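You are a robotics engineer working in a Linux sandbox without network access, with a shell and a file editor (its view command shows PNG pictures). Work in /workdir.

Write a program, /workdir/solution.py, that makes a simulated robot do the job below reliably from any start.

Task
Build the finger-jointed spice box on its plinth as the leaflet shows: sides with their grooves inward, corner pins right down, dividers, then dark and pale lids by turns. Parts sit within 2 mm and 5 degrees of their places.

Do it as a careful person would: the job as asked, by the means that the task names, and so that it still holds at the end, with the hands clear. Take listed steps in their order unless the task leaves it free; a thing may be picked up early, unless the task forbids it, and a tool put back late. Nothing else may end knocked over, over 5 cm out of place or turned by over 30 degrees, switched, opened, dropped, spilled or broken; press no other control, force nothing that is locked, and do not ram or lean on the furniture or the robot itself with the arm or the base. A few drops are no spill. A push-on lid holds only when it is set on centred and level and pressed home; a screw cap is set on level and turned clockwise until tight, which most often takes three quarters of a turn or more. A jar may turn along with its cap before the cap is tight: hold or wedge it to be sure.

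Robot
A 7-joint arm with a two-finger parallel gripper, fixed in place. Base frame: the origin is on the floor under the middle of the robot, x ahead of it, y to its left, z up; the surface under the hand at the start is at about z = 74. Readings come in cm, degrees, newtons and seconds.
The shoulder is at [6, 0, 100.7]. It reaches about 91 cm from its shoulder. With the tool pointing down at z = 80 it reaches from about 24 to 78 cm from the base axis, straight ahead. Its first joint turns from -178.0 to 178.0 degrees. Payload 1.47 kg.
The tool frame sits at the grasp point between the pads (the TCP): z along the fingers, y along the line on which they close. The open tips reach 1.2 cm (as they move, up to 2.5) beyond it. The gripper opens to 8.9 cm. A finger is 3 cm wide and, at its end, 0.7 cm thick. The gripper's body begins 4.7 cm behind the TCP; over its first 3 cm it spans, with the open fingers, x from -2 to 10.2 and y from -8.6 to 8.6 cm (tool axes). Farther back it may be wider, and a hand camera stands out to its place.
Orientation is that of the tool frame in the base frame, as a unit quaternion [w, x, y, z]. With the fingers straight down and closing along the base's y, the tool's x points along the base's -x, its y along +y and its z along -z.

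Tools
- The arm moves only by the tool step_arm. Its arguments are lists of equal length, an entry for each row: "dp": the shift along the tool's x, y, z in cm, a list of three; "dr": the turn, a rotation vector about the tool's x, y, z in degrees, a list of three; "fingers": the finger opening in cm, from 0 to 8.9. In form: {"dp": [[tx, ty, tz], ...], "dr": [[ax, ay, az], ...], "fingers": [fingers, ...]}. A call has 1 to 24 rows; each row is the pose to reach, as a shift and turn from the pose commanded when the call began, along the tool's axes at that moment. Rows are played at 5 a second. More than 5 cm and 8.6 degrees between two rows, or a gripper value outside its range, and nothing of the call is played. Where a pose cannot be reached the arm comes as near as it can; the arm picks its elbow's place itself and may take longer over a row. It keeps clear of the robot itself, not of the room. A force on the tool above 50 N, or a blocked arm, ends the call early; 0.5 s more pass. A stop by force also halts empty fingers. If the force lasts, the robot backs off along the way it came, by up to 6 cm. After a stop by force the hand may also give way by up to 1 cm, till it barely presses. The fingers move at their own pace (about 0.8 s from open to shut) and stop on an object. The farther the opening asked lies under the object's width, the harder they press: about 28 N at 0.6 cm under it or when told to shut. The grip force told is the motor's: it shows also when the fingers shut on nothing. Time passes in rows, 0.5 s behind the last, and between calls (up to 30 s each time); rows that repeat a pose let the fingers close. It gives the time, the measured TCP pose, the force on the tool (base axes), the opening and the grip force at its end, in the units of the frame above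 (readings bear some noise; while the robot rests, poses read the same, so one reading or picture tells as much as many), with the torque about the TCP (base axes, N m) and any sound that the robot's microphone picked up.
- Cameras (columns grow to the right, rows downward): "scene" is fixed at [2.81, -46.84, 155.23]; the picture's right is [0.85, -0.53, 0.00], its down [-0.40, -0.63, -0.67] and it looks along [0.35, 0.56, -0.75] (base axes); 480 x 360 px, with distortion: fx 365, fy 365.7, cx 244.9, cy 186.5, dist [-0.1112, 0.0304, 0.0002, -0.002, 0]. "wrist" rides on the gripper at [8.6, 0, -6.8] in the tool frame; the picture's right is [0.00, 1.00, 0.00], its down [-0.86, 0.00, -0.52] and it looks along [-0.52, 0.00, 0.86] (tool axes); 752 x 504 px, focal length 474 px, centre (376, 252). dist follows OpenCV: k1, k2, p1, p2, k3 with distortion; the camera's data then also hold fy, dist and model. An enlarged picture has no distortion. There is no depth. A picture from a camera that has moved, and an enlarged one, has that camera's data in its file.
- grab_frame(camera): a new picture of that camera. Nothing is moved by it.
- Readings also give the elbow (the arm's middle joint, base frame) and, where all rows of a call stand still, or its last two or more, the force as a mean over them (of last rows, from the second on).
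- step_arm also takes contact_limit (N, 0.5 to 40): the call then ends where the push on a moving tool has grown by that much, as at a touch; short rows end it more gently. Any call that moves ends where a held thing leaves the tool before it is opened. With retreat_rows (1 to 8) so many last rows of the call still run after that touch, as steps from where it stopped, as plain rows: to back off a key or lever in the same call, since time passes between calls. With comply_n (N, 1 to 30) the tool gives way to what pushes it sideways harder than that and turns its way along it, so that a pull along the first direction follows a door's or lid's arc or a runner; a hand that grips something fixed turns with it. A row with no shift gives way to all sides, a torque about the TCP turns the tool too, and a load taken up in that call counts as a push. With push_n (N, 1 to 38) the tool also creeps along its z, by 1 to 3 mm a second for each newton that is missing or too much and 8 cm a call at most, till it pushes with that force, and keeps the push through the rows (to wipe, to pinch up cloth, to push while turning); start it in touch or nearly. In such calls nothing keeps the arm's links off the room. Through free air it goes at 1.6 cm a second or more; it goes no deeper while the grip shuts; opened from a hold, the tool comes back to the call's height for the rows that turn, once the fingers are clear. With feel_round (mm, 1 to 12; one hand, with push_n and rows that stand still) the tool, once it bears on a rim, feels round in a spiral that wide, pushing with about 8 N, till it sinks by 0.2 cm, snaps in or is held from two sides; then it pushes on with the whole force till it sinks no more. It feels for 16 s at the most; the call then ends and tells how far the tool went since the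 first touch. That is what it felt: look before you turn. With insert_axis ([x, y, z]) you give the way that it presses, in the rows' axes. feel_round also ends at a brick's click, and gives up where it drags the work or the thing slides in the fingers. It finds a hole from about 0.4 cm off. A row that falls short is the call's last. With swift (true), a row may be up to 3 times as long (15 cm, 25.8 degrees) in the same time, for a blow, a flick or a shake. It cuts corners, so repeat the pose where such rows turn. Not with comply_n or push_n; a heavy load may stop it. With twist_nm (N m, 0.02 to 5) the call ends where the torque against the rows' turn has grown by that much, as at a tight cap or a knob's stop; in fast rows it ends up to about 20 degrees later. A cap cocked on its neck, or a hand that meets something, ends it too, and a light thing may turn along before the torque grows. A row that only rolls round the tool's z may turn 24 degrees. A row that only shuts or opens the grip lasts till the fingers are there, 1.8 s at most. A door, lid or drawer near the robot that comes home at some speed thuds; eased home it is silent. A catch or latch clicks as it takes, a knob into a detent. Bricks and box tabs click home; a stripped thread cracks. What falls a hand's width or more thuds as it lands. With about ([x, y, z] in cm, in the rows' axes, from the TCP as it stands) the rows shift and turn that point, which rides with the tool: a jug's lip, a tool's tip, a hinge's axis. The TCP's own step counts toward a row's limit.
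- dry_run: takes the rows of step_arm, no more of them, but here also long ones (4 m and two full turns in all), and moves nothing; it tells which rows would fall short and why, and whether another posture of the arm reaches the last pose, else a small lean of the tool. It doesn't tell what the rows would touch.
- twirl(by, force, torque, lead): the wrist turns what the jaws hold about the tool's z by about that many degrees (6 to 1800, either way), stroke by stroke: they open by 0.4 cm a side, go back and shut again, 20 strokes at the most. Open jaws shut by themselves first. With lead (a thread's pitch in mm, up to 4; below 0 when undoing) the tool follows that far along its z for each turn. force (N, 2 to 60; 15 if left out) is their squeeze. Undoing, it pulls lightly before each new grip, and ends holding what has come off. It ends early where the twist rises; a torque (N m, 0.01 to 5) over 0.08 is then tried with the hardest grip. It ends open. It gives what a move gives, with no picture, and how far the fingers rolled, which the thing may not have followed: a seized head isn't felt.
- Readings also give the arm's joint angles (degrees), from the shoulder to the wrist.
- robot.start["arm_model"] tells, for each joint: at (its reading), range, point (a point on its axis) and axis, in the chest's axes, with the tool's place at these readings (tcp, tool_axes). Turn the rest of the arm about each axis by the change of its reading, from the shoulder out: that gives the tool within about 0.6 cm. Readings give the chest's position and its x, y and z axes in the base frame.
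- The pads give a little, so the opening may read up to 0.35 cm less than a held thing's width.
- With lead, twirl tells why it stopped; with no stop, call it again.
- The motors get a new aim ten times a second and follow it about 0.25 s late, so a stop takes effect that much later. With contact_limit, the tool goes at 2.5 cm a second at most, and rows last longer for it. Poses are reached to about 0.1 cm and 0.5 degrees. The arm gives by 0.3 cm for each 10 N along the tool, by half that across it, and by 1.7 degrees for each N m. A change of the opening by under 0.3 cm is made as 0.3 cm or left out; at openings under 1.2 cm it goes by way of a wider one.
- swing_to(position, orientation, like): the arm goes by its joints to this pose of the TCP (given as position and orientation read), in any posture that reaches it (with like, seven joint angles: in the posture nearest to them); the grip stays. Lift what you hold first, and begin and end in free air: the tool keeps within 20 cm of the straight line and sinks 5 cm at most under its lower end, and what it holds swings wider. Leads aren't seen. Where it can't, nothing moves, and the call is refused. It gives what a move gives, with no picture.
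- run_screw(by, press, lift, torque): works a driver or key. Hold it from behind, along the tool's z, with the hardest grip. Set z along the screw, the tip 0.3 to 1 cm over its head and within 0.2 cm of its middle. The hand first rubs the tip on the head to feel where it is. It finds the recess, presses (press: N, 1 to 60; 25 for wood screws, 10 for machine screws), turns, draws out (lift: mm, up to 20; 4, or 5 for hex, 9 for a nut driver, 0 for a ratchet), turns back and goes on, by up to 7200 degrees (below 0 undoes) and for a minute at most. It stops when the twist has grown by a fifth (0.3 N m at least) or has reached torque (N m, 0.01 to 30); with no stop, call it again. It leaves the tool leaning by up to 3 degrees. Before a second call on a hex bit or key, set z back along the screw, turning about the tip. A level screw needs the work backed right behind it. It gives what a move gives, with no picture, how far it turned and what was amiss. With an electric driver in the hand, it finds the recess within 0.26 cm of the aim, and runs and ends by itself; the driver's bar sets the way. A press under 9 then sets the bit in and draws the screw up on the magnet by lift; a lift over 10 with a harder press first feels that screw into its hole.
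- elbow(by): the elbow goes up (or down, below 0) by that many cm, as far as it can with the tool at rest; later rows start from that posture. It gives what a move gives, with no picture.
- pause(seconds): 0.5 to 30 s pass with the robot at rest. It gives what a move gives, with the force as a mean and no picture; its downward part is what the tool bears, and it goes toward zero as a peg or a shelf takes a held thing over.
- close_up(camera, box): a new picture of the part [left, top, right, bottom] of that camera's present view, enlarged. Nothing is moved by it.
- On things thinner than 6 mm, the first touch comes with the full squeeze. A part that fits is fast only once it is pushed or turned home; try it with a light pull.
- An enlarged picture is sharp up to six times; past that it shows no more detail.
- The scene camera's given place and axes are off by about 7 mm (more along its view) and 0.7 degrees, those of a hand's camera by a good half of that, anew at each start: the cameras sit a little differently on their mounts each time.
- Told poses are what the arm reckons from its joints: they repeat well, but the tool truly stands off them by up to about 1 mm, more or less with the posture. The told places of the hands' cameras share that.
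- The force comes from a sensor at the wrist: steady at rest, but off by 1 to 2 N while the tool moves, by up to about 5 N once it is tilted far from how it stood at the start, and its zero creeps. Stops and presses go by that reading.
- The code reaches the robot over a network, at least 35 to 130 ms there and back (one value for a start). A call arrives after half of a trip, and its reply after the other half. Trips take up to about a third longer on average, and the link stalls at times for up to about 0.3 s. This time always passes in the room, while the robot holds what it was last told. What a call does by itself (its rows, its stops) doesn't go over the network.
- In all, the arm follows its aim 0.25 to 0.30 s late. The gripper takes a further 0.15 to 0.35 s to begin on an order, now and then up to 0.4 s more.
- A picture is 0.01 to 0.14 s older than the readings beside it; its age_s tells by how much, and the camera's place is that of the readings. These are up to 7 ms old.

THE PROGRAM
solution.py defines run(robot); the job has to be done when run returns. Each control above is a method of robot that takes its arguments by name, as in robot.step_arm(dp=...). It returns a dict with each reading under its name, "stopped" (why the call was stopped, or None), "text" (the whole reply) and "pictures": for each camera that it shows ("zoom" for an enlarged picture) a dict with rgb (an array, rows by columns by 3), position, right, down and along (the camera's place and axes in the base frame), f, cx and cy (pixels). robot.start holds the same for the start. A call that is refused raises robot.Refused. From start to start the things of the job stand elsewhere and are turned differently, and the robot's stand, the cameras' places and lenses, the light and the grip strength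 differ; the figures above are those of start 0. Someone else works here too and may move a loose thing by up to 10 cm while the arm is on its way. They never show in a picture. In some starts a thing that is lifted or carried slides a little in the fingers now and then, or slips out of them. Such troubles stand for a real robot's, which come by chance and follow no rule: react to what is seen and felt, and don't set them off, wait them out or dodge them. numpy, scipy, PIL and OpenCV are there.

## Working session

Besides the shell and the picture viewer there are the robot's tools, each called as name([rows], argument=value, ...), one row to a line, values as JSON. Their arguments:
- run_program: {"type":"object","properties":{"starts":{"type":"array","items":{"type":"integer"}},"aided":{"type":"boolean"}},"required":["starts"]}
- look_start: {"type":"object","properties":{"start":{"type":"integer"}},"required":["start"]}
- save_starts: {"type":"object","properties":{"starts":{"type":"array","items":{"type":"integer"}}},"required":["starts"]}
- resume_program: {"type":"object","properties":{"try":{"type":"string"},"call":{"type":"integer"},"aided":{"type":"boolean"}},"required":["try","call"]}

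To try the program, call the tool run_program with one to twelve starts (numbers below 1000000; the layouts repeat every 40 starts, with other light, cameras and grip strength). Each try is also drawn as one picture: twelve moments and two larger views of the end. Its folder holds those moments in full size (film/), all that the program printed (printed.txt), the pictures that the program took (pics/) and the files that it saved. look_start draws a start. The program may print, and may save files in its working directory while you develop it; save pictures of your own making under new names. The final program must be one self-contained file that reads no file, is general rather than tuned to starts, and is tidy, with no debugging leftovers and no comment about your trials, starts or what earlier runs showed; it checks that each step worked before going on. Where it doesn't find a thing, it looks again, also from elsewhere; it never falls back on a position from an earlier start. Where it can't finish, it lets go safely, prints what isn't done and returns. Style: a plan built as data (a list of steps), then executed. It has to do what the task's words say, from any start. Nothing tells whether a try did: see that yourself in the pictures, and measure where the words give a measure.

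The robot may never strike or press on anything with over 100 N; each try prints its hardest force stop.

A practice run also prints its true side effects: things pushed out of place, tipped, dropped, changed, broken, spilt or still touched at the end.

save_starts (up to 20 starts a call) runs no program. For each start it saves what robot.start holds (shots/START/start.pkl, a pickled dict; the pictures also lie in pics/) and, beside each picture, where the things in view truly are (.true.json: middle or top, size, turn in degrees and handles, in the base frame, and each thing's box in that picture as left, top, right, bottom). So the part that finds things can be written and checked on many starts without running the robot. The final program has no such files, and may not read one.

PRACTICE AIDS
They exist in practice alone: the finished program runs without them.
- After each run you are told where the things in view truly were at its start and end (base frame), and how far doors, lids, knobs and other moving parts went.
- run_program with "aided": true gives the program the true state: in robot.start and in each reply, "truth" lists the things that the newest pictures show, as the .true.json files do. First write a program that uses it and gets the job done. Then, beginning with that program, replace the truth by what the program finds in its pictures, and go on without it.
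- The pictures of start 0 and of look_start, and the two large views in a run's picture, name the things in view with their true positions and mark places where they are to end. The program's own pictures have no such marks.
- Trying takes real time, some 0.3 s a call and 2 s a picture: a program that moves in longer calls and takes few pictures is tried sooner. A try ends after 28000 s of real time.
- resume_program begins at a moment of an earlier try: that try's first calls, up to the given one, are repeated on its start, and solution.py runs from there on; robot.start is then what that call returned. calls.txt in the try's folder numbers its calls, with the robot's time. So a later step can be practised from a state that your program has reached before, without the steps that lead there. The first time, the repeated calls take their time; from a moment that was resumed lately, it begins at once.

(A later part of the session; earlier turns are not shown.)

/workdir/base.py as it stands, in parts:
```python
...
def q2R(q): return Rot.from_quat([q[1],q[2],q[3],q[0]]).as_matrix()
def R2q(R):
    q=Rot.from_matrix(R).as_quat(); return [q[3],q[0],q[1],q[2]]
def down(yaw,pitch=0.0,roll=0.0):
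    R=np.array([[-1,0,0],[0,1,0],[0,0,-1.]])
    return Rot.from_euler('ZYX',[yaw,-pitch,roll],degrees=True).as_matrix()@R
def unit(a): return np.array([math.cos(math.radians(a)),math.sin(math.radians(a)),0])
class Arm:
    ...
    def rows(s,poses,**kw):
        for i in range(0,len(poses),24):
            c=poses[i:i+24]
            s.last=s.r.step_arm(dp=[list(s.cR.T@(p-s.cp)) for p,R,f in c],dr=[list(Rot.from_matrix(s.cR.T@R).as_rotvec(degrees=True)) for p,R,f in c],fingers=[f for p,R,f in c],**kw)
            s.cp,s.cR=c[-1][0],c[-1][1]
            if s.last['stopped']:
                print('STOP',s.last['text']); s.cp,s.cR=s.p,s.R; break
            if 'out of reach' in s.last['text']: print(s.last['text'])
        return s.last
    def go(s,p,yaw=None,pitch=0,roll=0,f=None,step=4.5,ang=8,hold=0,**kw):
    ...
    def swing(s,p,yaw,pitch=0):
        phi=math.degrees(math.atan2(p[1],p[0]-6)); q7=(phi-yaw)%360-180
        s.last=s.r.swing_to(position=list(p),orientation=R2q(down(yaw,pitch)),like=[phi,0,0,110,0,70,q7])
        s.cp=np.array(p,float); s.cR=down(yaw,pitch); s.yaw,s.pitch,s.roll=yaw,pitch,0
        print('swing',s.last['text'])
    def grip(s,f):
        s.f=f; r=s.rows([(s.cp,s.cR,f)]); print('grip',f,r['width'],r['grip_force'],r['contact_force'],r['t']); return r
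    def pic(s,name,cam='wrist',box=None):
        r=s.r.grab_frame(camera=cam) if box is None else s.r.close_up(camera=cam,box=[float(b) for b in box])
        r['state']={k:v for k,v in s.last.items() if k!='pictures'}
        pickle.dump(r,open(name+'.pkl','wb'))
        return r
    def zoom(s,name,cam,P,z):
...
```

View /workdir/pics/a.png

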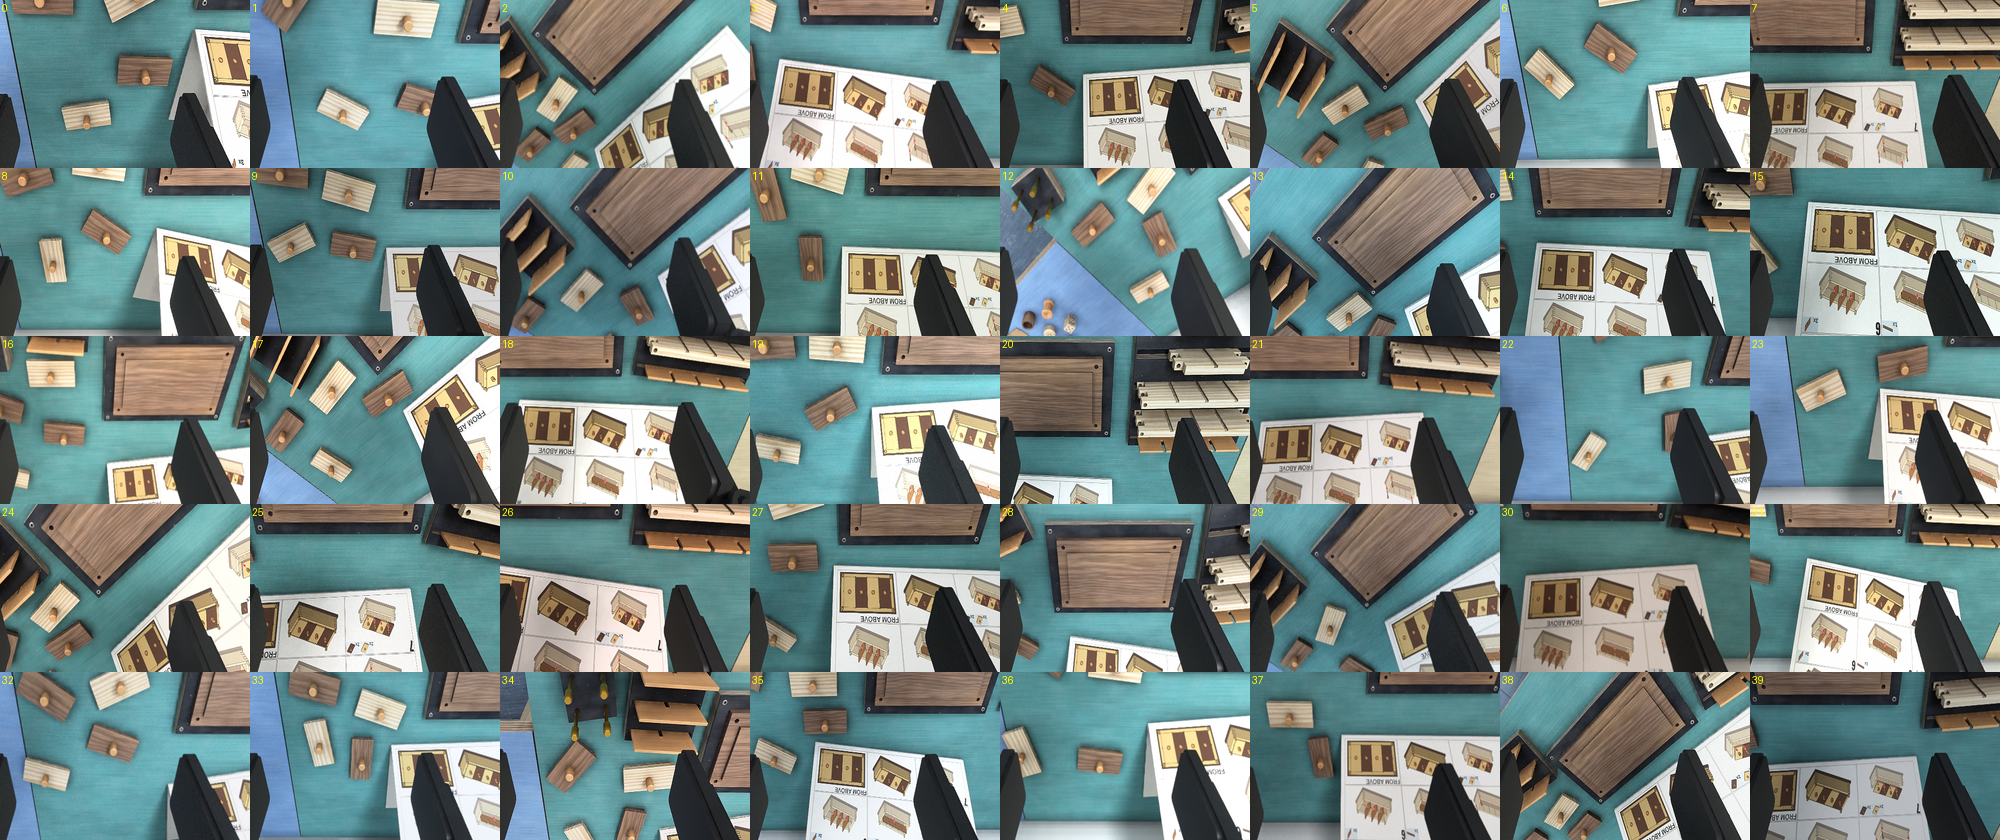

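run_program(starts=[0], aided=true)

```text
start 0: the program ran to its end; ended at 145 s after 87 calls; force stops 1, the hardest at 50 N; side effects: none; picture: runs/005_start0/film.png
truly, at the start (base frame, cm): long finger-jointed side middle [38.8, 53.4, 77.4], turned 95.0 degrees; short finger-jointed side middle [27.4, 52.3, 77.4], turned 95.0 degrees; long finger-jointed side middle [44.4, 53.9, 77.4], turned 95.0 degrees; short finger-jointed side middle [33.1, 52.8, 77.4], turned 95.0 degrees; long divider middle [49.9, 54.4, 76.7], turned -85.0 degrees; cross divider middle [24.6, -4.6, 77.1], turned -93.0 degrees; cross divider middle [29.4, -4.9, 77.1], turned -93.0 degrees; cross divider middle [34.2, -5.1, 77.1], turned -93.0 degrees; brass corner pin middle [27.9, -15.4, 78.8], turned -89.0 degrees; brass corner pin middle [32.7, -15.3, 78.8], turned -89.0 degrees; brass corner pin middle [27.9, -20.2, 78.8], turned -89.0 degrees; brass corner pin middle [32.7, -20.1, 78.8], turned -89.0 degrees; walnut bay lid middle [62.2, -2.6, 75.6], turned -92.0 degrees; pine bay lid middle [48.6, -5.8, 75.6], turned -65.0 degrees; walnut bay lid middle [49.3, -21.8, 75.6], turned -91.0 degrees; pine bay lid middle [72.3, -14.5, 75.6], turned -82.0 degrees
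truly, at the end (base frame, cm): long finger-jointed side middle [38.7, 53.4, 77.4], turned 95.0 degrees; short finger-jointed side middle [27.3, 52.3, 77.4], turned 95.0 degrees; long finger-jointed side middle [44.4, 53.9, 77.4], turned 95.0 degrees; short finger-jointed side middle [32.9, 52.9, 77.4], turned 95.0 degrees; long divider middle [47.8, 54.3, 76.0], turned -85.0 degrees; cross divider middle [24.6, -4.6, 77.1], turned -93.0 degrees; cross divider middle [29.4, -4.9, 77.1], turned -93.0 degrees; cross divider middle [34.2, -5.1, 77.1], turned -93.0 degrees; brass corner pin middle [27.9, -15.4, 78.8], turned -89.0 degrees; brass corner pin middle [32.7, -15.3, 78.8], turned -89.0 degrees; brass corner pin middle [27.9, -20.2, 78.8], turned -89.0 degrees; brass corner pin middle [32.7, -20.2, 78.9], turned -89.0 degrees; walnut bay lid middle [62.2, -2.6, 75.6], turned -92.0 degrees; pine bay lid middle [48.6, -5.8, 75.6], turned -65.0 degrees; walnut bay lid middle [49.3, -21.8, 75.6], turned -91.0 degrees; pine bay lid middle [72.3, -14.5, 75.6], turned -82.0 degrees
 -13.17] [-0.01  0.16  0.11] w 0.0 22.8 F [0.2, 0.0, 0.1] q [49.6, 61.7, 6.6, 25.3, -5.8, 93.2, -42.7] t 125.5
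go [ 45.  10. 108.] [275.   0.   0.] err [ -0.3   -0.17 -13.25] [0.08 0.08 0.27] w 0.0 22.7 F [0.5, -0.6, 0.2] q [18.5, -12.0, -4.1, 133.0, -0.9, 59.1, -80.2] t 128.3
go [ 27. -14. 108.] [328   0  40] err [ -0.27  -0.12 -13.15] [ 0.14 -0.05  0.12] w 0.0 22.5 F [0.5, -0.4, -0.2] q [11.3, -75.9, -65.4, 152.5, -23.1, 77.0, -166.8] t 131.7
go [ 45.  10. 108.] [275.   0.   0.] err [ -0.3  -0.2 -13.2] [-0.16 -0.01 -0.06] w 0.0 22.4 F [0.4, 0.0, 0.3] q [33.3, -12.7, -18.0, 133.0, -4.8, 59.3, -76.8] t 135.6
go [ 49.9  54.4 108. ] [275.   0.   0.] err [ -0.28  -0.28 -13.24] [ 0.    0.   -0.06] w 0.0 22.9 F [0.2, -0.2, 0.3] q [51.6, 58.4, -1.8, 31.5, 1.6, 90.2, -44.3] t 138.5
STOP t: 140.3
position: [50.28, 54.54, 78.68]
orientation: [0.001, 0.676, 0.737, 0.012]
contact_force: [0.1, 0.5, 1.4]
wrist_torque: [-0.02, 0.0, 0.0]
width: 0.0
grip_force: 22.5
joint angles: [51.4, 59.4, -0.9, 56.5, 0.5, 62.8, -44.1]
elbow: [23.4, 21.79, 111.11]
joints allow a turn about the tool's z of: [230.0, -140.0]
chest position: [0.01, 0.01, 100.7]
chest axes: [[1.0, 0.0, 0.0], [0.0, 1.0, 0.0], [0.0, 0.0, 1.0]]
stops so far: 1, the hardest at 50 N
stopped in row 6: the force on the tool passed its limit at 50 N (the readings are from after the stop); the commanded pose is now the measured one
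go [49.9 54.4 83. ] [275.   0.   0.] err [ 0.38  0.14 -4.32] [ 0.94 -1.01 -0.06] w 0.0 22.5 F [0.1, 0.5, 1.4] q [51.4, 59.4, -0.9, 56.5, 0.5, 62.8, -44.1] t 140.3
go [49.9 54.4 79.5] [275.   0.   0.] err [ 0.06  0.09 -0.05] [ 0.25 -0.07 -0.06] w 0.0 23.1 F [-0.1, -0.2, 0.2] q [51.4, 59.5, -0.7, 54.6, 0.6, 65.7, -44.1] t 142.0
grip 2.0 1.99 0.1 [0.1, -0.6, 0.1] 143.5
t: 145.1
position: [49.93, 54.42, 93.84]
orientation: [0.0, 0.676, 0.737, 0.0]
contact_force: [-0.1, -0.1, 0.1]
wrist_torque: [0.0, 0.0, 0.0]
width: 1.99
grip_force: 0.0
joint angles: [51.1, 64.8, -0.3, 21.3, 0.3, 94.0, -43.9]
elbow: [24.1, 22.39, 108.4]
out of reach, approached as far as the arm can: row 4 (row 4: the arm is stretched; short by 2.0 cm and 0.0 degrees)
joints allow a turn about the tool's z of: [220.0, -130.0]
chest position: [0.01, 0.01, 100.7]
chest axes: [[1.0, 0.0, 0.0], [0.0, 1.0, 0.0], [0.0, 0.0, 1.0]]
stops so far: 1, the hardest at 50 N
go [ 49.9  54.4 100. ] [275.   0.   0.] err [ 0.03  0.02 -6.16] [ 0.    0.   -0.06] w 1.99 0.0 F [-0.1, -0.1, 0.1] q [51.1, 64.8, -0.3, 21.3, 0.3, 94.0, -43.9] t 145.1
```

```bash
cd /workdir; grep -E "^(go|grip|stopped|out of)" runs/005_start0/printed.txt | cut -c1-190 | head -48; cat > pk.py <<'E'
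import sys,pickle
from PIL import Image, ImageDraw
def load(f):
    r=pickle.load(open(f,'rb')); return list(r['pictures'].values())[0]
if __name__=='__main__':
    out,cols,sc,d=sys.argv[1],int(sys.argv[2]),float(sys.argv[3]),sys.argv[4]
    ims=[]
    for n in sys.argv[5:]:
        im=Image.fromarray(load(f'{d}/{n}.pkl')['rgb']); im=im.resize((int(im.width*sc),int(im.height*sc)),Image.LANCZOS); ImageDraw.Draw(im).text((3,3),n,fill='yellow'); ims.append(im)
    w=max(i.width for i in ims);h=max(i.height for i in ims)
    M=Image.new('RGB',(w*cols,h*((len(ims)+cols-1)//cols)))
    for k,i in enumerate(ims): M.paste(i,((k%cols)*w,(k//cols)*h))
    M.save(out)
E
python3 pk.py pics/a.png 3 1.3 runs/005_start0 pin_show pin_show2 cd_show lid_show lid_show2 lid_show3 ; python3 pk.py pics/b.png 3 0.8 runs/005_start0 pin_above pin_pre pin_grip pin_held pin_heldz cd_above cd_held lid_above lid_held ss_above ss_held ld_above
```

```text
grip_force: 0.0
go [ 32.7 -20.1  88. ] [180   0   0] err [-0.05 -0.02  0.03] [ 0.23 -0.    0.  ] w 2.4 0.0 F [0.1, -0.3, 0.4] q [-35.2, -19.2, -1.9, 151.6, -0.6, 47.7, -36.6] t 5.7
go [ 32.7 -20.1  84.1] [180   0   0] err [-0.02 -0.03  0.02] [ 0.23 -0.    0.  ] w 2.4 0.0 F [0.0, -0.2, 0.1] q [-34.9, -13.7, -2.3, 154.3, -0.6, 39.5, -36.7] t 7.0
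grip 0 1.08 27.7 [0.1, -0.1, 0.2] 8.3
go [ 32.7 -20.1  92. ] [180   0   0] err [-0.02 -0.03  0.05] [ 0.23 -0.    0.  ] w 1.08 27.8 F [0.2, 0.0, -0.1] q [-34.6, -23.3, -2.5, 147.7, -1.0, 55.7, -36.3] t 10.6
go [ 32.7 -20.1 108. ] [180   0   0] err [-0.06  0.07 -0.04] [ 0.23 -0.    0.  ] w 1.08 28.1 F [0.3, -0.6, -0.3] q [-35.4, -28.0, -1.3, 124.8, -0.5, 83.3, -36.4] t 12.1
go [ 27. -14. 108.] [238 -35   0] err [ 0.02 -0.02 -0.02] [0.1  0.05 0.1 ] w 1.08 27.8 F [0.5, -0.1, 0.0] q [-16.2, -45.7, -32.2, 135.9, 12.4, 89.8, -97.5] t 15.5
go [ 32.7 -20.1 108. ] [180   0   0] err [0.04 0.01 0.05] [-0.11  0.23  0.11] w 1.08 28.0 F [-0.1, -0.1, 0.0] q [-34.8, -27.7, -1.5, 124.5, -0.9, 83.4, -36.1] t 18.6
go [ 32.7 -20.1  92. ] [180   0   0] err [ 0.03 -0.01 -0.01] [-0.11  0.23  0.23] w 1.08 27.9 F [0.2, -0.1, -0.2] q [-35.5, -23.2, -1.3, 147.7, -0.8, 55.6, -36.4] t 20.4
go [ 32.7 -20.1  84.2] [180   0   0] err [-0.02  0.03  0.01] [-0.11  0.23  0.23] w 1.08 28.3 F [0.0, -0.2, 0.1] q [-35.0, -13.9, -1.9, 154.4, -1.0, 39.6, -36.3] t 24.1
grip 2.4 2.35 0.0 [-0.2, -0.2, 0.4] 25.4
go [ 32.7 -20.1 100. ] [180   0   0] err [-0.04  0.01 -0.04] [-0.23  0.11  0.23] w 2.35 0.1 F [0.1, 0.1, 0.0] q [-35.9, -27.9, -0.8, 137.9, -0.6, 70.0, -36.6] t 26.8
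go [34.2 -5.1 88. ] [267.   0.   0.] err [-0.01 -0.01 -0.02] [-0.01 -0.32 -0.08] w 1.97 0.1 F [0.0, 0.0, 0.1] q [-7.1, -30.5, -3.3, 160.3, -2.2, 49.9, -95.4] t 30.2
go [34.2 -5.1 80. ] [267.   0.   0.] err [ 0.02  0.01 -0.01] [ 0.    0.   -0.24] w 1.97 0.0 F [-0.2, -0.4, 0.1] q [-6.4, -15.8, -4.3, 165.5, -2.3, 30.4, -95.4] t 32.1
grip 0 0.48 27.4 [0.0, -0.5, 0.2] 33.2
go [34.2 -5.1 92. ] [267.   0.   0.] err [-0.02 -0.03  0.02] [ 0.    0.   -0.24] w 0.48 26.4 F [0.1, 0.1, -0.1] q [-8.0, -34.5, -2.2, 155.7, -1.5, 58.8, -95.9] t 35.8
go [ 34.2  -5.1 108. ] [267.   0.   0.] err [-0.04  0.02  0.01] [-0.   -0.16 -0.24] w 0.48 26.9 F [0.6, -0.2, -0.1] q [-8.0, -37.5, -1.6, 131.2, -0.9, 86.3, -96.0] t 37.3
go [ 27. -14. 108.] [328   0  35] err [ 0.    0.02 -0.01] [-0.01  0.03 -0.12] w 0.48 26.9 F [0.3, -0.1, -0.4] q [14.7, -67.5, -45.7, 136.2, -8.8, 88.7, -160.9] t 40.7
go [ 34.2  -5.1 108. ] [267.   0.   0.] err [ 0.07  0.02 -0.02] [ 0.16 -0.    0.  ] w 0.48 26.5 F [0.1, -0.1, 0.0] q [-2.1, -37.6, -5.6, 131.1, -3.3, 86.3, -93.4] t 43.7
go [34.2 -5.1 83. ] [267.   0.   0.] err [-0.05 -0.05 -0.02] [0. 0. 0.] w 0.48 26.7 F [0.2, -0.3, 0.2] q [-2.8, -22.5, -8.5, 164.1, -5.2, 38.2, -93.6] t 45.9
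go [34.2  -5.1  80.05] [267.   0.   0.] err [-0.01  0.04  0.  ] [0.   0.   0.08] w 0.48 26.6 F [0.3, 0.5, 0.3] q [-2.3, -16.2, -9.1, 165.5, -4.9, 30.6, -93.8] t 47.7
grip 2.0 1.99 0.1 [0.3, 0.5, 0.5] 49.1
go [ 34.2  -5.1 100. ] [267.   0.   0.] err [-0.03  0.01 -0.03] [-0.   -0.16  0.08] w 1.99 0.1 F [0.4, -0.3, -0.2] q [-2.8, -38.7, -5.9, 144.9, -3.9, 73.5, -93.4] t 50.6
go [48.6 -5.8 86. ] [295.   0.   0.] err [ 0.04  0.04 -0.01] [ 0.03  0.25 -0.09] w 4.01 0.1 F [0.2, -0.5, 0.3] q [4.6, 1.7, -12.3, 134.1, 0.5, 44.5, -122.9] t 52.8
go [48.6 -5.8 78. ] [295.   0.   0.] err [ 0.03  0.03 -0.03] [-0.07  0.32 -0.25] w 4.01 0.1 F [0.1, -0.1, 0.0] q [3.6, 12.6, -11.0, 136.9, 4.6, 31.1, -125.9] t 54.7
grip 0 1.61 27.8 [-0.1, -0.1, 0.3] 56.1
go [48.6 -5.8 88. ] [295.   0.   0.] err [ 0.02  0.05 -0.01] [ 0.03  0.25 -0.09] w 1.61 27.9 F [0.6, -0.3, -0.3] q [3.9, -0.6, -11.6, 132.9, -0.2, 47.8, -122.4] t 58.5
go [ 48.6  -5.8 108. ] [295.   0.   0.] err [0.05 0.04 0.05] [-0.04  0.16 -0.09] w 1.61 27.6 F [0.0, -0.2, -0.4] q [4.1, -9.5, -10.7, 108.3, -1.8, 81.1, -121.0] t 60.3
go [ 27. -14. 108.] [328   0  50] err [ 0.    0.04 -0.04] [ 0.07 -0.07 -0.04] w 1.61 28.4 F [0.5, -0.1, -0.4] q [13.6, -72.3, -54.0, 138.4, -2.6, 85.8, -165.4] t 63.4
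go [ 27. -14. 108.] [328   0  75] err [-0.03  0.01  0.01] [-0.08  0.2  -0.08] w 1.61 27.4 F [0.7, 0.1, -0.2] q [18.0, -94.0, -68.4, 142.3, -3.6, 81.6, -160.6] t 65.3
go [ 27. -14. 108.] [238 -50   0] err [ 0.02 -0.03  0.02] [ 0.01 -0.37  0.14] w 1.61 27.6 F [0.2, -0.1, -0.4] q [-2.0, -54.5, -49.0, 137.9, 12.3, 87.6, -93.8] t 72.3
go [ 48.6  -5.8 108. ] [295.   0.   0.] err [0.1  0.02 0.01] [-0.32 -0.07 -0.25] w 1.61 27.6 F [0.0, -0.2, -0.1] q [31.7, -11.8, -35.0, 108.4, -7.1, 81.2, -116.5] t 75.8
go [48.6 -5.8 81. ] [295.   0.   0.] err [-0.04  0.    0.04] [-0.22 -0.13 -0.25] w 1.61 28.2 F [0.3, 0.1, -0.4] q [28.2, 9.4, -35.5, 136.7, 9.1, 35.9, -129.2] t 78.0
grip_force: 27.8
stopped in row 4: the force on the tool changed by as much as was asked; the commanded pose now lies on the row's line, as far along as the tool got
go [48.6 -5.8 77.9] [295.   0.   0.] err [0.   0.01 0.05] [-0.22 -0.13 -0.25] w 1.61 27.8 F [0.2, -0.2, 0.0] q [25.9, 14.6, -32.5, 137.0, 14.8, 31.4, -133.3] t 80.2
grip 4.0 3.96 0.0 [0.1, -0.2, 0.1] 81.5
go [ 48.6  -5.8 100. ] [295.   0.   0.] err [ 0.05 -0.12 -0.01] [0.12 0.19 0.32] w 3.96 0.0 F [0.6, 0.1, 0.0] q [27.6, -10.2, -33.2, 120.6, -5.9, 68.3, -118.3] t 83.3
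go [ 33.1  52.8 100. ] [275.   0.   0.] err [-0.13 -0.14  0.28] [0.   0.   0.19] w 3.05 0.1 F [0.2, 0.0, 0.3] q [58.8, 23.5, 5.3, 80.2, -2.2, 76.4, -30.9] t 86.7
go [33.1 52.8 88. ] [275.   0.   0.] err [-0.25 -0.15  0.26] [ 0.08 -0.08  0.11] w 3.05 0.1 F [0.1, -0.3, 0.1] q [58.1, 27.7, 5.9, 94.0, -3.2, 58.3, -30.1] t 88.5
go [33.1 52.8 80.4] [275.   0.   0.] err [-0.22 -0.04  0.27] [ 0.08 -0.08  0.11] w 3.05 0.0 F [0.1, 0.0, 0.0] q [57.9, 34.0, 5.9, 97.4, -4.4, 48.6, -29.3] t 90.4
grip 0 1.39 27.9 [2.2, -0.4, 0.0] 91.8
go [33.1 52.8 92. ] [275.   0.   0.] err [-0.21 -0.13  0.25] [ 0.08 -0.08  0.11] w 1.39 27.3 F [0.3, -0.1, -0.5] q [56.9, 25.5, 7.5, 90.6, -3.6, 64.0, -30.0] t 94.3
go [ 33.1  52.8 108. ] [275.   0.   0.] err [-0.19 -0.19  0.24] [0.16 0.01 0.19] w 1.39 28.4 F [-0.2, -0.2, -0.1] q [58.8, 25.3, 6.1, 64.5, -2.6, 90.2, -30.8] t 95.9
go [ 45.  10. 108.] [275.   0.   0.] err [ 0.   -0.16  0.09] [ 0.08 -0.08  0.19] w 1.39 28.1 F [0.4, -0.4, -0.1] q [35.6, -15.8, -18.3, 113.6, -4.9, 81.3, -76.6] t 98.5
go [ 27. -14. 108.] [328   0  40] err [ 0.11 -0.23  0.05] [0.18 0.23 0.37] w 1.39 28.1 F [0.3, -0.2, -0.4] q [29.8, -85.1, -49.5, 135.1, -20.0, 92.9, -145.7] t 101.9
go [ 45.  10. 108.] [275.   0.   0.] err [ 0.04 -0.13  0.01] [0.4  0.1  0.19] w 1.39 27.8 F [-0.8, -0.6, -0.6] q [34.3, -15.5, -17.4, 113.6, -4.2, 81.3, -77.1] t 105.1
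go [ 33.1  52.8 108. ] [275.   0.   0.] err [-0.13 -0.26  0.3 ] [0.32 0.18 0.19] w 1.39 27.7 F [0.2, -0.4, -0.5] q [58.8, 25.2, 5.9, 64.6, -2.2, 90.1, -31.1] t 108.5
```

View /workdir/pics/a.png

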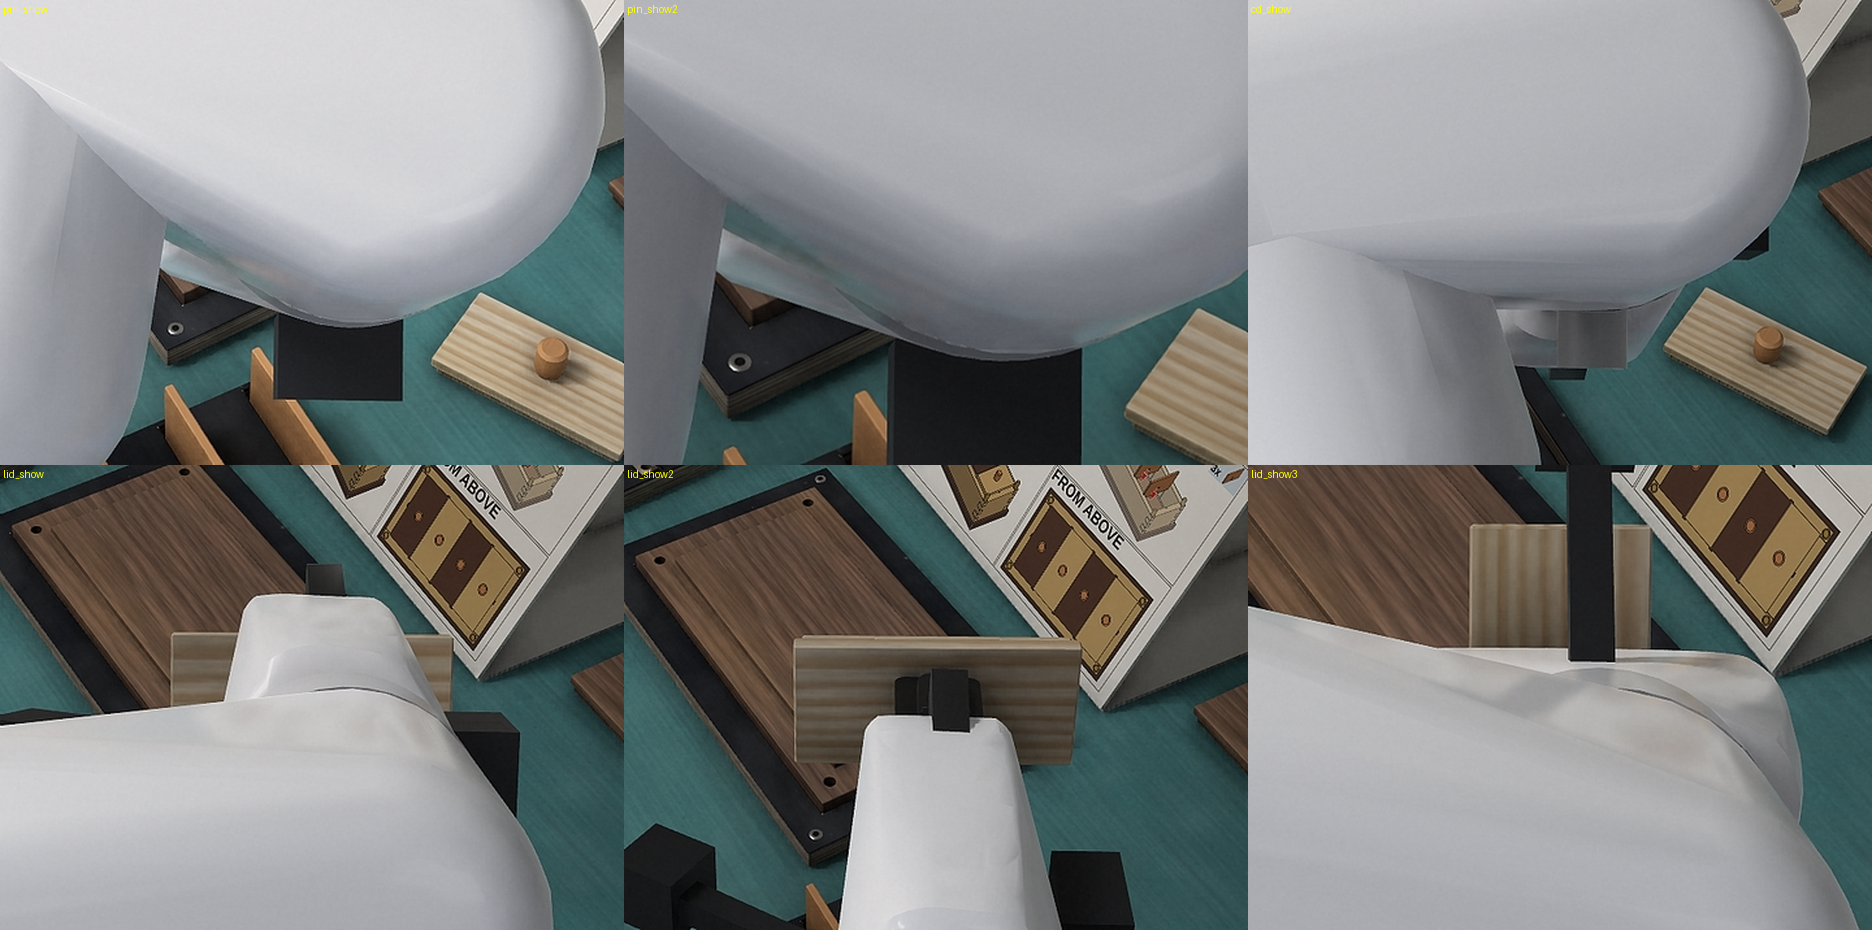

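View /workdir/pics/b.png

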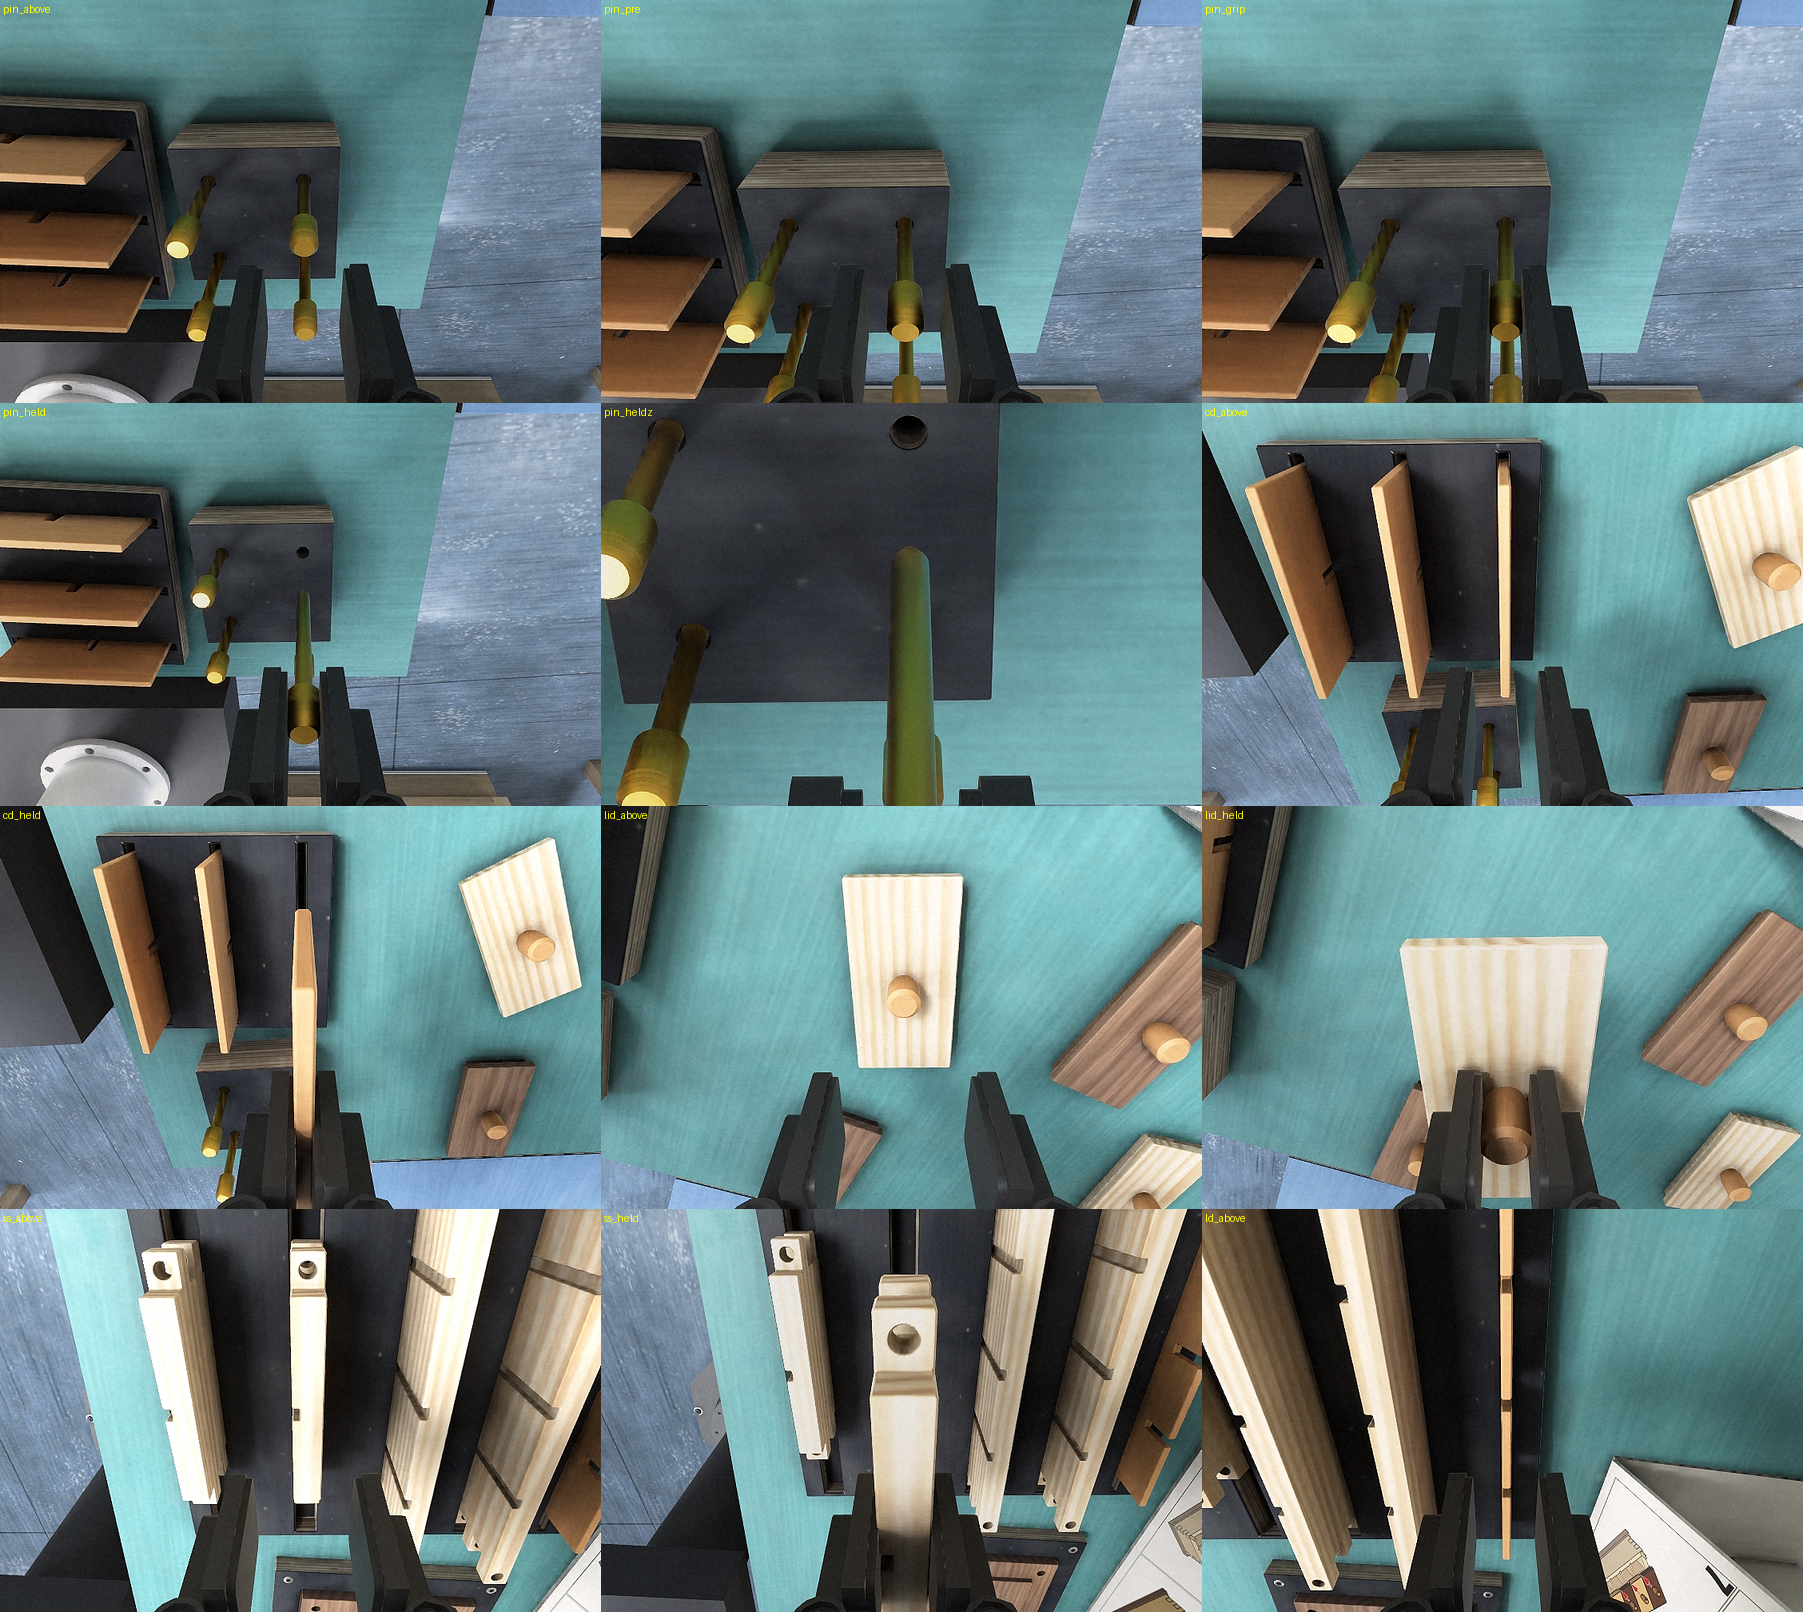

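```bash
cd /workdir; python3 - <<'E'
import pickle,numpy as np
from base import *
for s in range(0,40,6):
    d=pickle.load(open(f'shots/{s}/start.pkl','rb')); w=d['pictures']['wrist']; R=q2R(d['orientation'])
    print(s,(R.T@(w['position']-d['position'])).round(2),(R.T@w['along']).round(4),(R.T@w['right']).round(4))
d=pickle.load(open(f'shots/1/start.pkl','rb')); print({k:v for k,v in d['pictures']['scene'].items() if k!='rgb'})
E
python3 - <<'E'
s=open('/workdir/base.py').read()
s=s.replace("if 'out of reach' in s.last['text']: print(s.last['text'])","if 'out of reach' in s.last['text']: print(s.last['text']); s.cp,s.cR=s.p,s.R")
open('/workdir/base.py','w').write(s)
E
cat base.py > solution.py; cat >> solution.py <<'E'
def run(robot):
    a=Arm(robot)
    T=robot.start['truth']
    def th(n): return [t for t in T if n in t['name']]
    cam=robot.start['pictures']['scene']
    P=cam['position']+62*cam['along']+6*cam['right']-8*cam['down']
    print('P',P)
    def present(name,offs,spin,toward,back,yaw):
        z=-cam['right']*math.cos(math.radians(toward))-cam['along']*math.sin(math.radians(toward))
        x=-cam['down']; y=np.cross(z,x); R=np.array([x,y,z]).T@Rot.from_euler('z',spin,degrees=True).as_matrix()
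        try:
            a.last=robot.swing_to(position=list(P),orientation=R2q(R)); a.last=robot.pause(seconds=0.5)
        except robot.Refused as e: print('refused',e); return
        for i,(o,zz) in enumerate(offs): a.zoom(name+str(i),'scene',a.p+a.R@o,zz)
    # plinth views
    pl=np.array([41.8,20.3,76.8])
    a.swing([45,20,100],180)
    a.pic('pl_first')
    for t in a.pic('x')['truth']:
        if 'plinth' in t['name']: pl=np.array(t['centre']); pl[2]=76.8; print(t)
    for i,(yaw,pitch,d) in enumerate([(180,-25,26),(180,0,24),(270,-20,30),(270,5,28),(330,-10,26),(330,20,24),(90,-20,30),(90,5,28),(135,-10,30)]):
        R=down(yaw,pitch); p=pl-d*(R@[-.517,0,.856])-R@[8.6,0,-6.8]
        a.go(p+[0,0,3],yaw,pitch); a.go(p,yaw,pitch,hold=2); a.pic('pl%d'%i)
        if i==0:
            for k,(sx,sy) in enumerate([(1,1),(1,-1),(-1,1),(-1,-1)]): a.zoom('plz%d'%k,'wrist',pl+[sx*5.9,sy*11.45,-.5],6)
    # trim test
    a.go(pl+[0,0,12],180,hold=2)
    for k in range(14):
        d=[[.03,0,0],[0,.03,0],[0,0,0.03]][k%3] if k<8 else [0,0,0]
        dr=[0,0,0] if k<8 else [[.15,0,0],[0,.15,0],[0,0,.15]][k%3]
        a.last=robot.step_arm(dp=[d],dr=[dr],fingers=[8.9]); c=robot.grab_frame(camera='wrist')['pictures']['wrist'] if k>=7 else None
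        print('trim',d,dr,a.last['position'],a.last['orientation'],None if c is None else (c['right'],c['along']))
    a.swing(pl+[0,0,22],180)
    # pin
    c=np.array(th('pin')[3]['centre']); 
    a.swing([c[0],c[1],100],180)
    a.go([c[0],c[1],88],f=2.4,hold=3)
    a.go([c[0],c[1],84.1],step=1.5); a.grip(0)
    a.go([c[0],c[1],100],step=2.5,hold=2); a.swing([40,20,110],270)
    present('pin_show',[([0,0,4],3),([0,0,8.5],6)],90,0,c,180)
    a.swing([40,20,110],270);a.swing([c[0],c[1],100],180);a.go([c[0],c[1],92],hold=2); a.go([c[0],c[1],84.2],step=1,contact_limit=6); a.grip(2.4); a.go([c[0],c[1],100])
    # cross divider
    t=th('cross')[2]; c=np.array(t['centre']); y=t['yaw']%360
    a.swing([c[0],c[1],100],y);a.go([c[0],c[1],88],y,f=2.0,hold=3)
    a.go([c[0],c[1],80.0],step=1.5); a.grip(0); a.go([c[0],c[1],100],step=2.5);a.swing([40,20,110],270)
    present('cd_show',[([0,0,3],3),([4,0,4],6),([0,0,4],6)],0,0,c,y)
    a.swing([40,20,110],270);a.swing([c[0],c[1],100],y);a.go([c[0],c[1],83],hold=2); a.go([c[0],c[1],80.05],step=1,contact_limit=6); a.grip(2.0); a.go([c[0],c[1],100])
    # lid
    t=th('pine')[0]; c=np.array(t['centre']); y=t['yaw']%360
    a.swing([c[0],c[1],100],y);a.go([c[0],c[1],86],y,f=4.0,hold=3)
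    a.go([c[0],c[1],78.0],step=1.5); a.grip(0); a.go([c[0],c[1],100],step=2.5);a.swing([40,20,110],270)
    present('lid_a',[([0,0,3],3),([4,0,3],6)],0,0,c,y);present('lid_b',[([0,0,3],5)],90,0,c,y);present('lid_c',[([0,0,3],3)],0,45,c,y)
    a.swing([40,20,110],270);a.swing([c[0],c[1],100],y);a.go([c[0],c[1],81],hold=2); a.go([c[0],c[1],77.9],step=1,contact_limit=6); a.grip(4.0); a.go([c[0],c[1],100])
    # short side
    t=th('short')[1]; c=np.array(t['centre']); y=t['yaw']+180
    a.swing([c[0],c[1],100],y)
    a.go([c[0],c[1],88],y,f=3.0,hold=3)
    a.go([c[0],c[1],80.4],step=1.5); a.grip(0); a.go([c[0],c[1],100],step=2.5);a.swing([40,20,110],270)
    present('ss_a',[([0,0,3],2.6),([5,0,3],5.5)],0,0,c,y); present('ss_b',[([0,0,3],5.5)],180,0,c,y);present('ss_c',[([0,0,3],5.5)],90,0,c,y)
    a.swing([40,20,110],270);a.swing([c[0],c[1],100],y);a.go([c[0],c[1],83],hold=2); a.go([c[0],c[1],80.4],step=1,contact_limit=6); a.grip(3.0); a.go([c[0],c[1],90])
    # long side
    t=th('long fin')[0]; c=np.array(t['centre']); y=t['yaw']+180
    a.swing([c[0],c[1],92],y)
    a.go([c[0],c[1],88],y,f=3.0,hold=3); a.pic('ls_above')
    a.go([c[0],c[1],80.4],step=1.5); a.grip(0); a.go([c[0],c[1],92],step=2.5); a.pic('ls_held');a.go([40,20,110],270)
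    present('ls_a',[([0,0,3],1.5),([10,0,3],5.5),([5,0,3],5.5)],0,0,c,y)
    a.swing([40,20,110],270);a.go([c[0],c[1],92],y);a.go([c[0],c[1],83],hold=2); a.go([c[0],c[1],80.4],step=1,contact_limit=6); a.grip(3.0); a.go([c[0],c[1],90])
    # long divider
    t=th('long div')[0]; c=np.array(t['centre']); y=t['yaw']%360; c=c+2.7*unit(y)
    a.swing([c[0],c[1],88],y,-10)
    a.go([c[0],c[1],86],y,-10,f=2.0,hold=3); a.pic('ld_above')
    a.go([c[0],c[1],79.3],y,-10,step=1.5); a.grip(0); a.go([c[0],c[1],90],y,-10,step=2.5); a.pic('ld_held');a.go([40,20,110],270)
    present('ld_a',[([2,0,3],1.5),([12,0,3],5.5),([7,0,3],5.5)],0,0,c,y)
E
```

```text
0 [ 8.66  0.03 -6.65] [-0.5168 -0.      0.8562] [-6.e-04  1.e+00 -3.e-04]
6 [ 8.67  0.03 -6.66] [-0.5172 -0.001   0.8558] [0.     1.     0.0012]
12 [ 8.68  0.03 -6.65] [-0.5164 -0.0011  0.8564] [-2.0e-04  1.0e+00  1.1e-03]
18 [ 8.68  0.01 -6.65] [-5.150e-01 -8.000e-04  8.571e-01] [-2.e-03  1.e+00 -4.e-04]
24 [ 8.72 -0.   -6.66] [-5.176e-01 -2.000e-04  8.555e-01] [2.e-04 1.e+00 4.e-04]
30 [ 8.66 -0.05 -6.67] [-5.166e-01  8.000e-04  8.563e-01] [ 6.e-04  1.e+00 -6.e-04]
36 [ 8.64  0.01 -6.7 ] [-0.5175  0.0016  0.8557] [ 7.0e-04  1.0e+00 -1.4e-03]
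{'position': array([  2.67,  84.72, 147.41]), 'right': array([-0.805 , -0.5932,  0.    ]), 'down': array([-0.3899,  0.5291, -0.7537]), 'along': array([ 0.4471, -0.6067, -0.6572]), 'f': 362.8, 'cx': 244.9, 'cy': 186.5, 'fy': 363.5, 'dist': array([-0.1112,  0.0304,  0.0002, -0.002 ,  0.    ]), 'model': 'radial', 'age_s': 0.015}
```

run_program(starts=[1], aided=true)

```text
start 1: the program ran to its end; ended at 231 s after 159 calls; force stops 0; side effects: spice spine is still touched; picture: runs/006_start1/film.png
truly, at the start (base frame, cm): long finger-jointed side middle [42.5, 51.5, 77.4], turned 84.0 degrees; short finger-jointed side middle [31.2, 52.6, 77.4], turned 84.0 degrees; long finger-jointed side middle [48.2, 50.9, 77.4], turned 84.0 degrees; short finger-jointed side middle [36.9, 52.0, 77.4], turned 84.0 degrees; long divider middle [53.7, 50.4, 76.7], turned -96.0 degrees; cross divider middle [29.1, -4.9, 77.1], turned -91.0 degrees; cross divider middle [33.9, -4.9, 77.1], turned -91.0 degrees; cross divider middle [38.7, -5.0, 77.1], turned -91.0 degrees; brass corner pin middle [34.4, -16.5, 78.8], turned -91.0 degrees; brass corner pin middle [39.2, -16.6, 78.8], turned -91.0 degrees; brass corner pin middle [34.3, -21.3, 78.8], turned -91.0 degrees; brass corner pin middle [39.1, -21.4, 78.8], turned -91.0 degrees; walnut bay lid middle [68.6, 1.0, 75.6], turned -105.0 degrees; pine bay lid middle [52.5, -5.7, 75.6], turned -93.0 degrees; walnut bay lid middle [49.1, -26.1, 75.6], turned 138.0 degrees; pine bay lid middle [70.7, -17.0, 75.6], turned -118.0 degrees
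truly, at the end (base frame, cm): long finger-jointed side middle [42.6, 51.5, 77.4], turned 84.0 degrees; short finger-jointed side middle [31.2, 52.6, 77.4], turned 84.0 degrees; long finger-jointed side middle [48.2, 50.9, 77.4], turned 84.0 degrees; short finger-jointed side middle [36.9, 52.0, 77.4], turned 84.0 degrees; long divider middle [31.9, 39.9, 114.3], turned 142.0 degrees; cross divider middle [29.1, -4.9, 77.1], turned -91.0 degrees; cross divider middle [33.9, -4.9, 77.1], turned -91.0 degrees; cross divider middle [38.7, -5.1, 77.1], turned -91.0 degrees; walnut bay lid middle [68.6, 1.0, 75.6], turned -105.0 degrees; pine bay lid middle [52.7, -5.8, 75.6], turned -94.0 degrees; pine bay lid middle [70.7, -17.0, 75.6], turned -118.0 degrees; slotted board middle [42.3, 51.5, 74.9], turned -96.0 degrees
.0, -0.2, 0.1] 189.7
go [42.5 51.5 92. ] [264.   0.   0.] err [0.02 0.   0.  ] [-0.01 -0.16  0.09] w 1.4 28.3 F [-0.2, 0.1, -1.2] q [53.0, 34.2, 2.5, 77.4, -1.6, 68.5, -28.5] t 191.3
go [ 40.  20. 110.] [270   0   0] err [-0.03 -0.06 -0.05] [ 0.16 -0.    0.08] w 1.4 28.3 F [-0.3, 0.1, -0.8] q [40.5, -16.3, -8.5, 111.8, -2.2, 84.2, -57.6] t 193.8
swing t: 205.2
position: [39.95, 20.0, 110.0]
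orientation: [0.001, 0.707, 0.707, -0.001]
contact_force: [-0.5, -0.1, -0.7]
wrist_torque: [0.01, -0.07, 0.0]
width: 1.4
grip_force: 27.4
joint angles: [30.9, -16.0, -0.3, 111.6, -0.1, 84.4, -59.4]
elbow: [3.4, -1.6, 130.29]
chest position: [0.0, -0.01, 100.69]
chest axes: [[1.0, 0.0, 0.0], [0.0, 1.0, 0.0], [0.0, 0.0, 1.0]]
go [42.5 51.5 92. ] [264.   0.   0.] err [ 0.02 -0.03  0.18] [-0.25 -0.07 -0.08] w 1.4 28.5 F [-0.3, 0.1, -0.9] q [46.4, 34.8, 11.7, 76.7, -7.3, 69.4, -25.2] t 208.5
go [42.5 51.5 83. ] [264.   0.   0.] err [ 0.   -0.06  0.05] [-0.25 -0.07 -0.08] w 1.4 28.0 F [-0.2, 0.1, -0.8] q [46.3, 39.9, 11.2, 83.7, -8.8, 57.4, -24.2] t 210.7
go [42.5 51.5 80.4] [264.   0.   0.] err [0.03 0.03 0.02] [-0.09 -0.08 -0.  ] w 1.4 27.7 F [-0.2, 0.0, 0.0] q [46.4, 42.2, 11.0, 84.5, -9.3, 54.2, -24.0] t 212.4
grip 3.0 2.94 0.0 [-0.3, 0.2, 0.3] 213.6
go [42.5 51.5 90. ] [264.   0.   0.] err [ 0.01 -0.04  0.01] [-0.09 -0.08 -0.  ] w 2.94 0.1 F [0.2, -0.4, 0.2] q [45.8, 35.6, 12.4, 79.2, -8.0, 66.1, -24.9] t 214.9
swing t: 216.0
position: [53.46, 47.78, 87.99]
orientation: [-0.058, 0.741, 0.665, 0.064]
contact_force: [-0.1, 0.1, 0.1]
wrist_torque: [-0.03, -0.04, -0.01]
width: 2.94
grip_force: 0.1
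joint angles: [42.1, 39.1, 1.7, 78.1, 6.5, 55.5, -43.8]
elbow: [22.61, 15.21, 120.12]
chest position: [0.01, -0.01, 100.69]
chest axes: [[1.0, -0.0001, 0.0], [0.0001, 1.0, 0.0], [0.0, 0.0, 1.0]]
go [53.42 47.71 86.  ] [264. -10.   0.] err [0.   0.02 0.01] [-0.09 -0.11 -0.11] w 1.95 0.0 F [-0.4, 0.0, 0.4] q [41.9, 40.1, 2.0, 79.8, 6.5, 52.6, -44.2] t 217.5
go [53.42 47.71 79.3 ] [264. -10.   0.] err [0.   0.01 0.02] [-0.09 -0.11 -0.11] w 1.95 0.1 F [-0.2, 0.3, 0.1] q [41.6, 45.6, 2.6, 82.0, 6.5, 44.9, -44.9] t 219.3
grip 0 0.53 26.2 [-0.2, 0.2, 0.1] 220.8
go [53.42 47.71 90.  ] [264. -10.   0.] err [-0.02 -0.05  0.04] [-0.09  0.05 -0.1 ] w 0.47 27.1 F [-0.1, 0.2, -0.2] q [41.1, 37.7, 3.1, 77.1, 5.4, 57.8, -43.1] t 222.4
go [ 40.  20. 110.] [270   0   0] err [ 0.   -0.05 -0.02] [-0.   -0.16  0.  ] w 0.47 26.2 F [0.1, 0.1, -0.5] q [35.3, -16.2, -4.0, 111.9, -1.2, 84.1, -58.5] t 224.9
```

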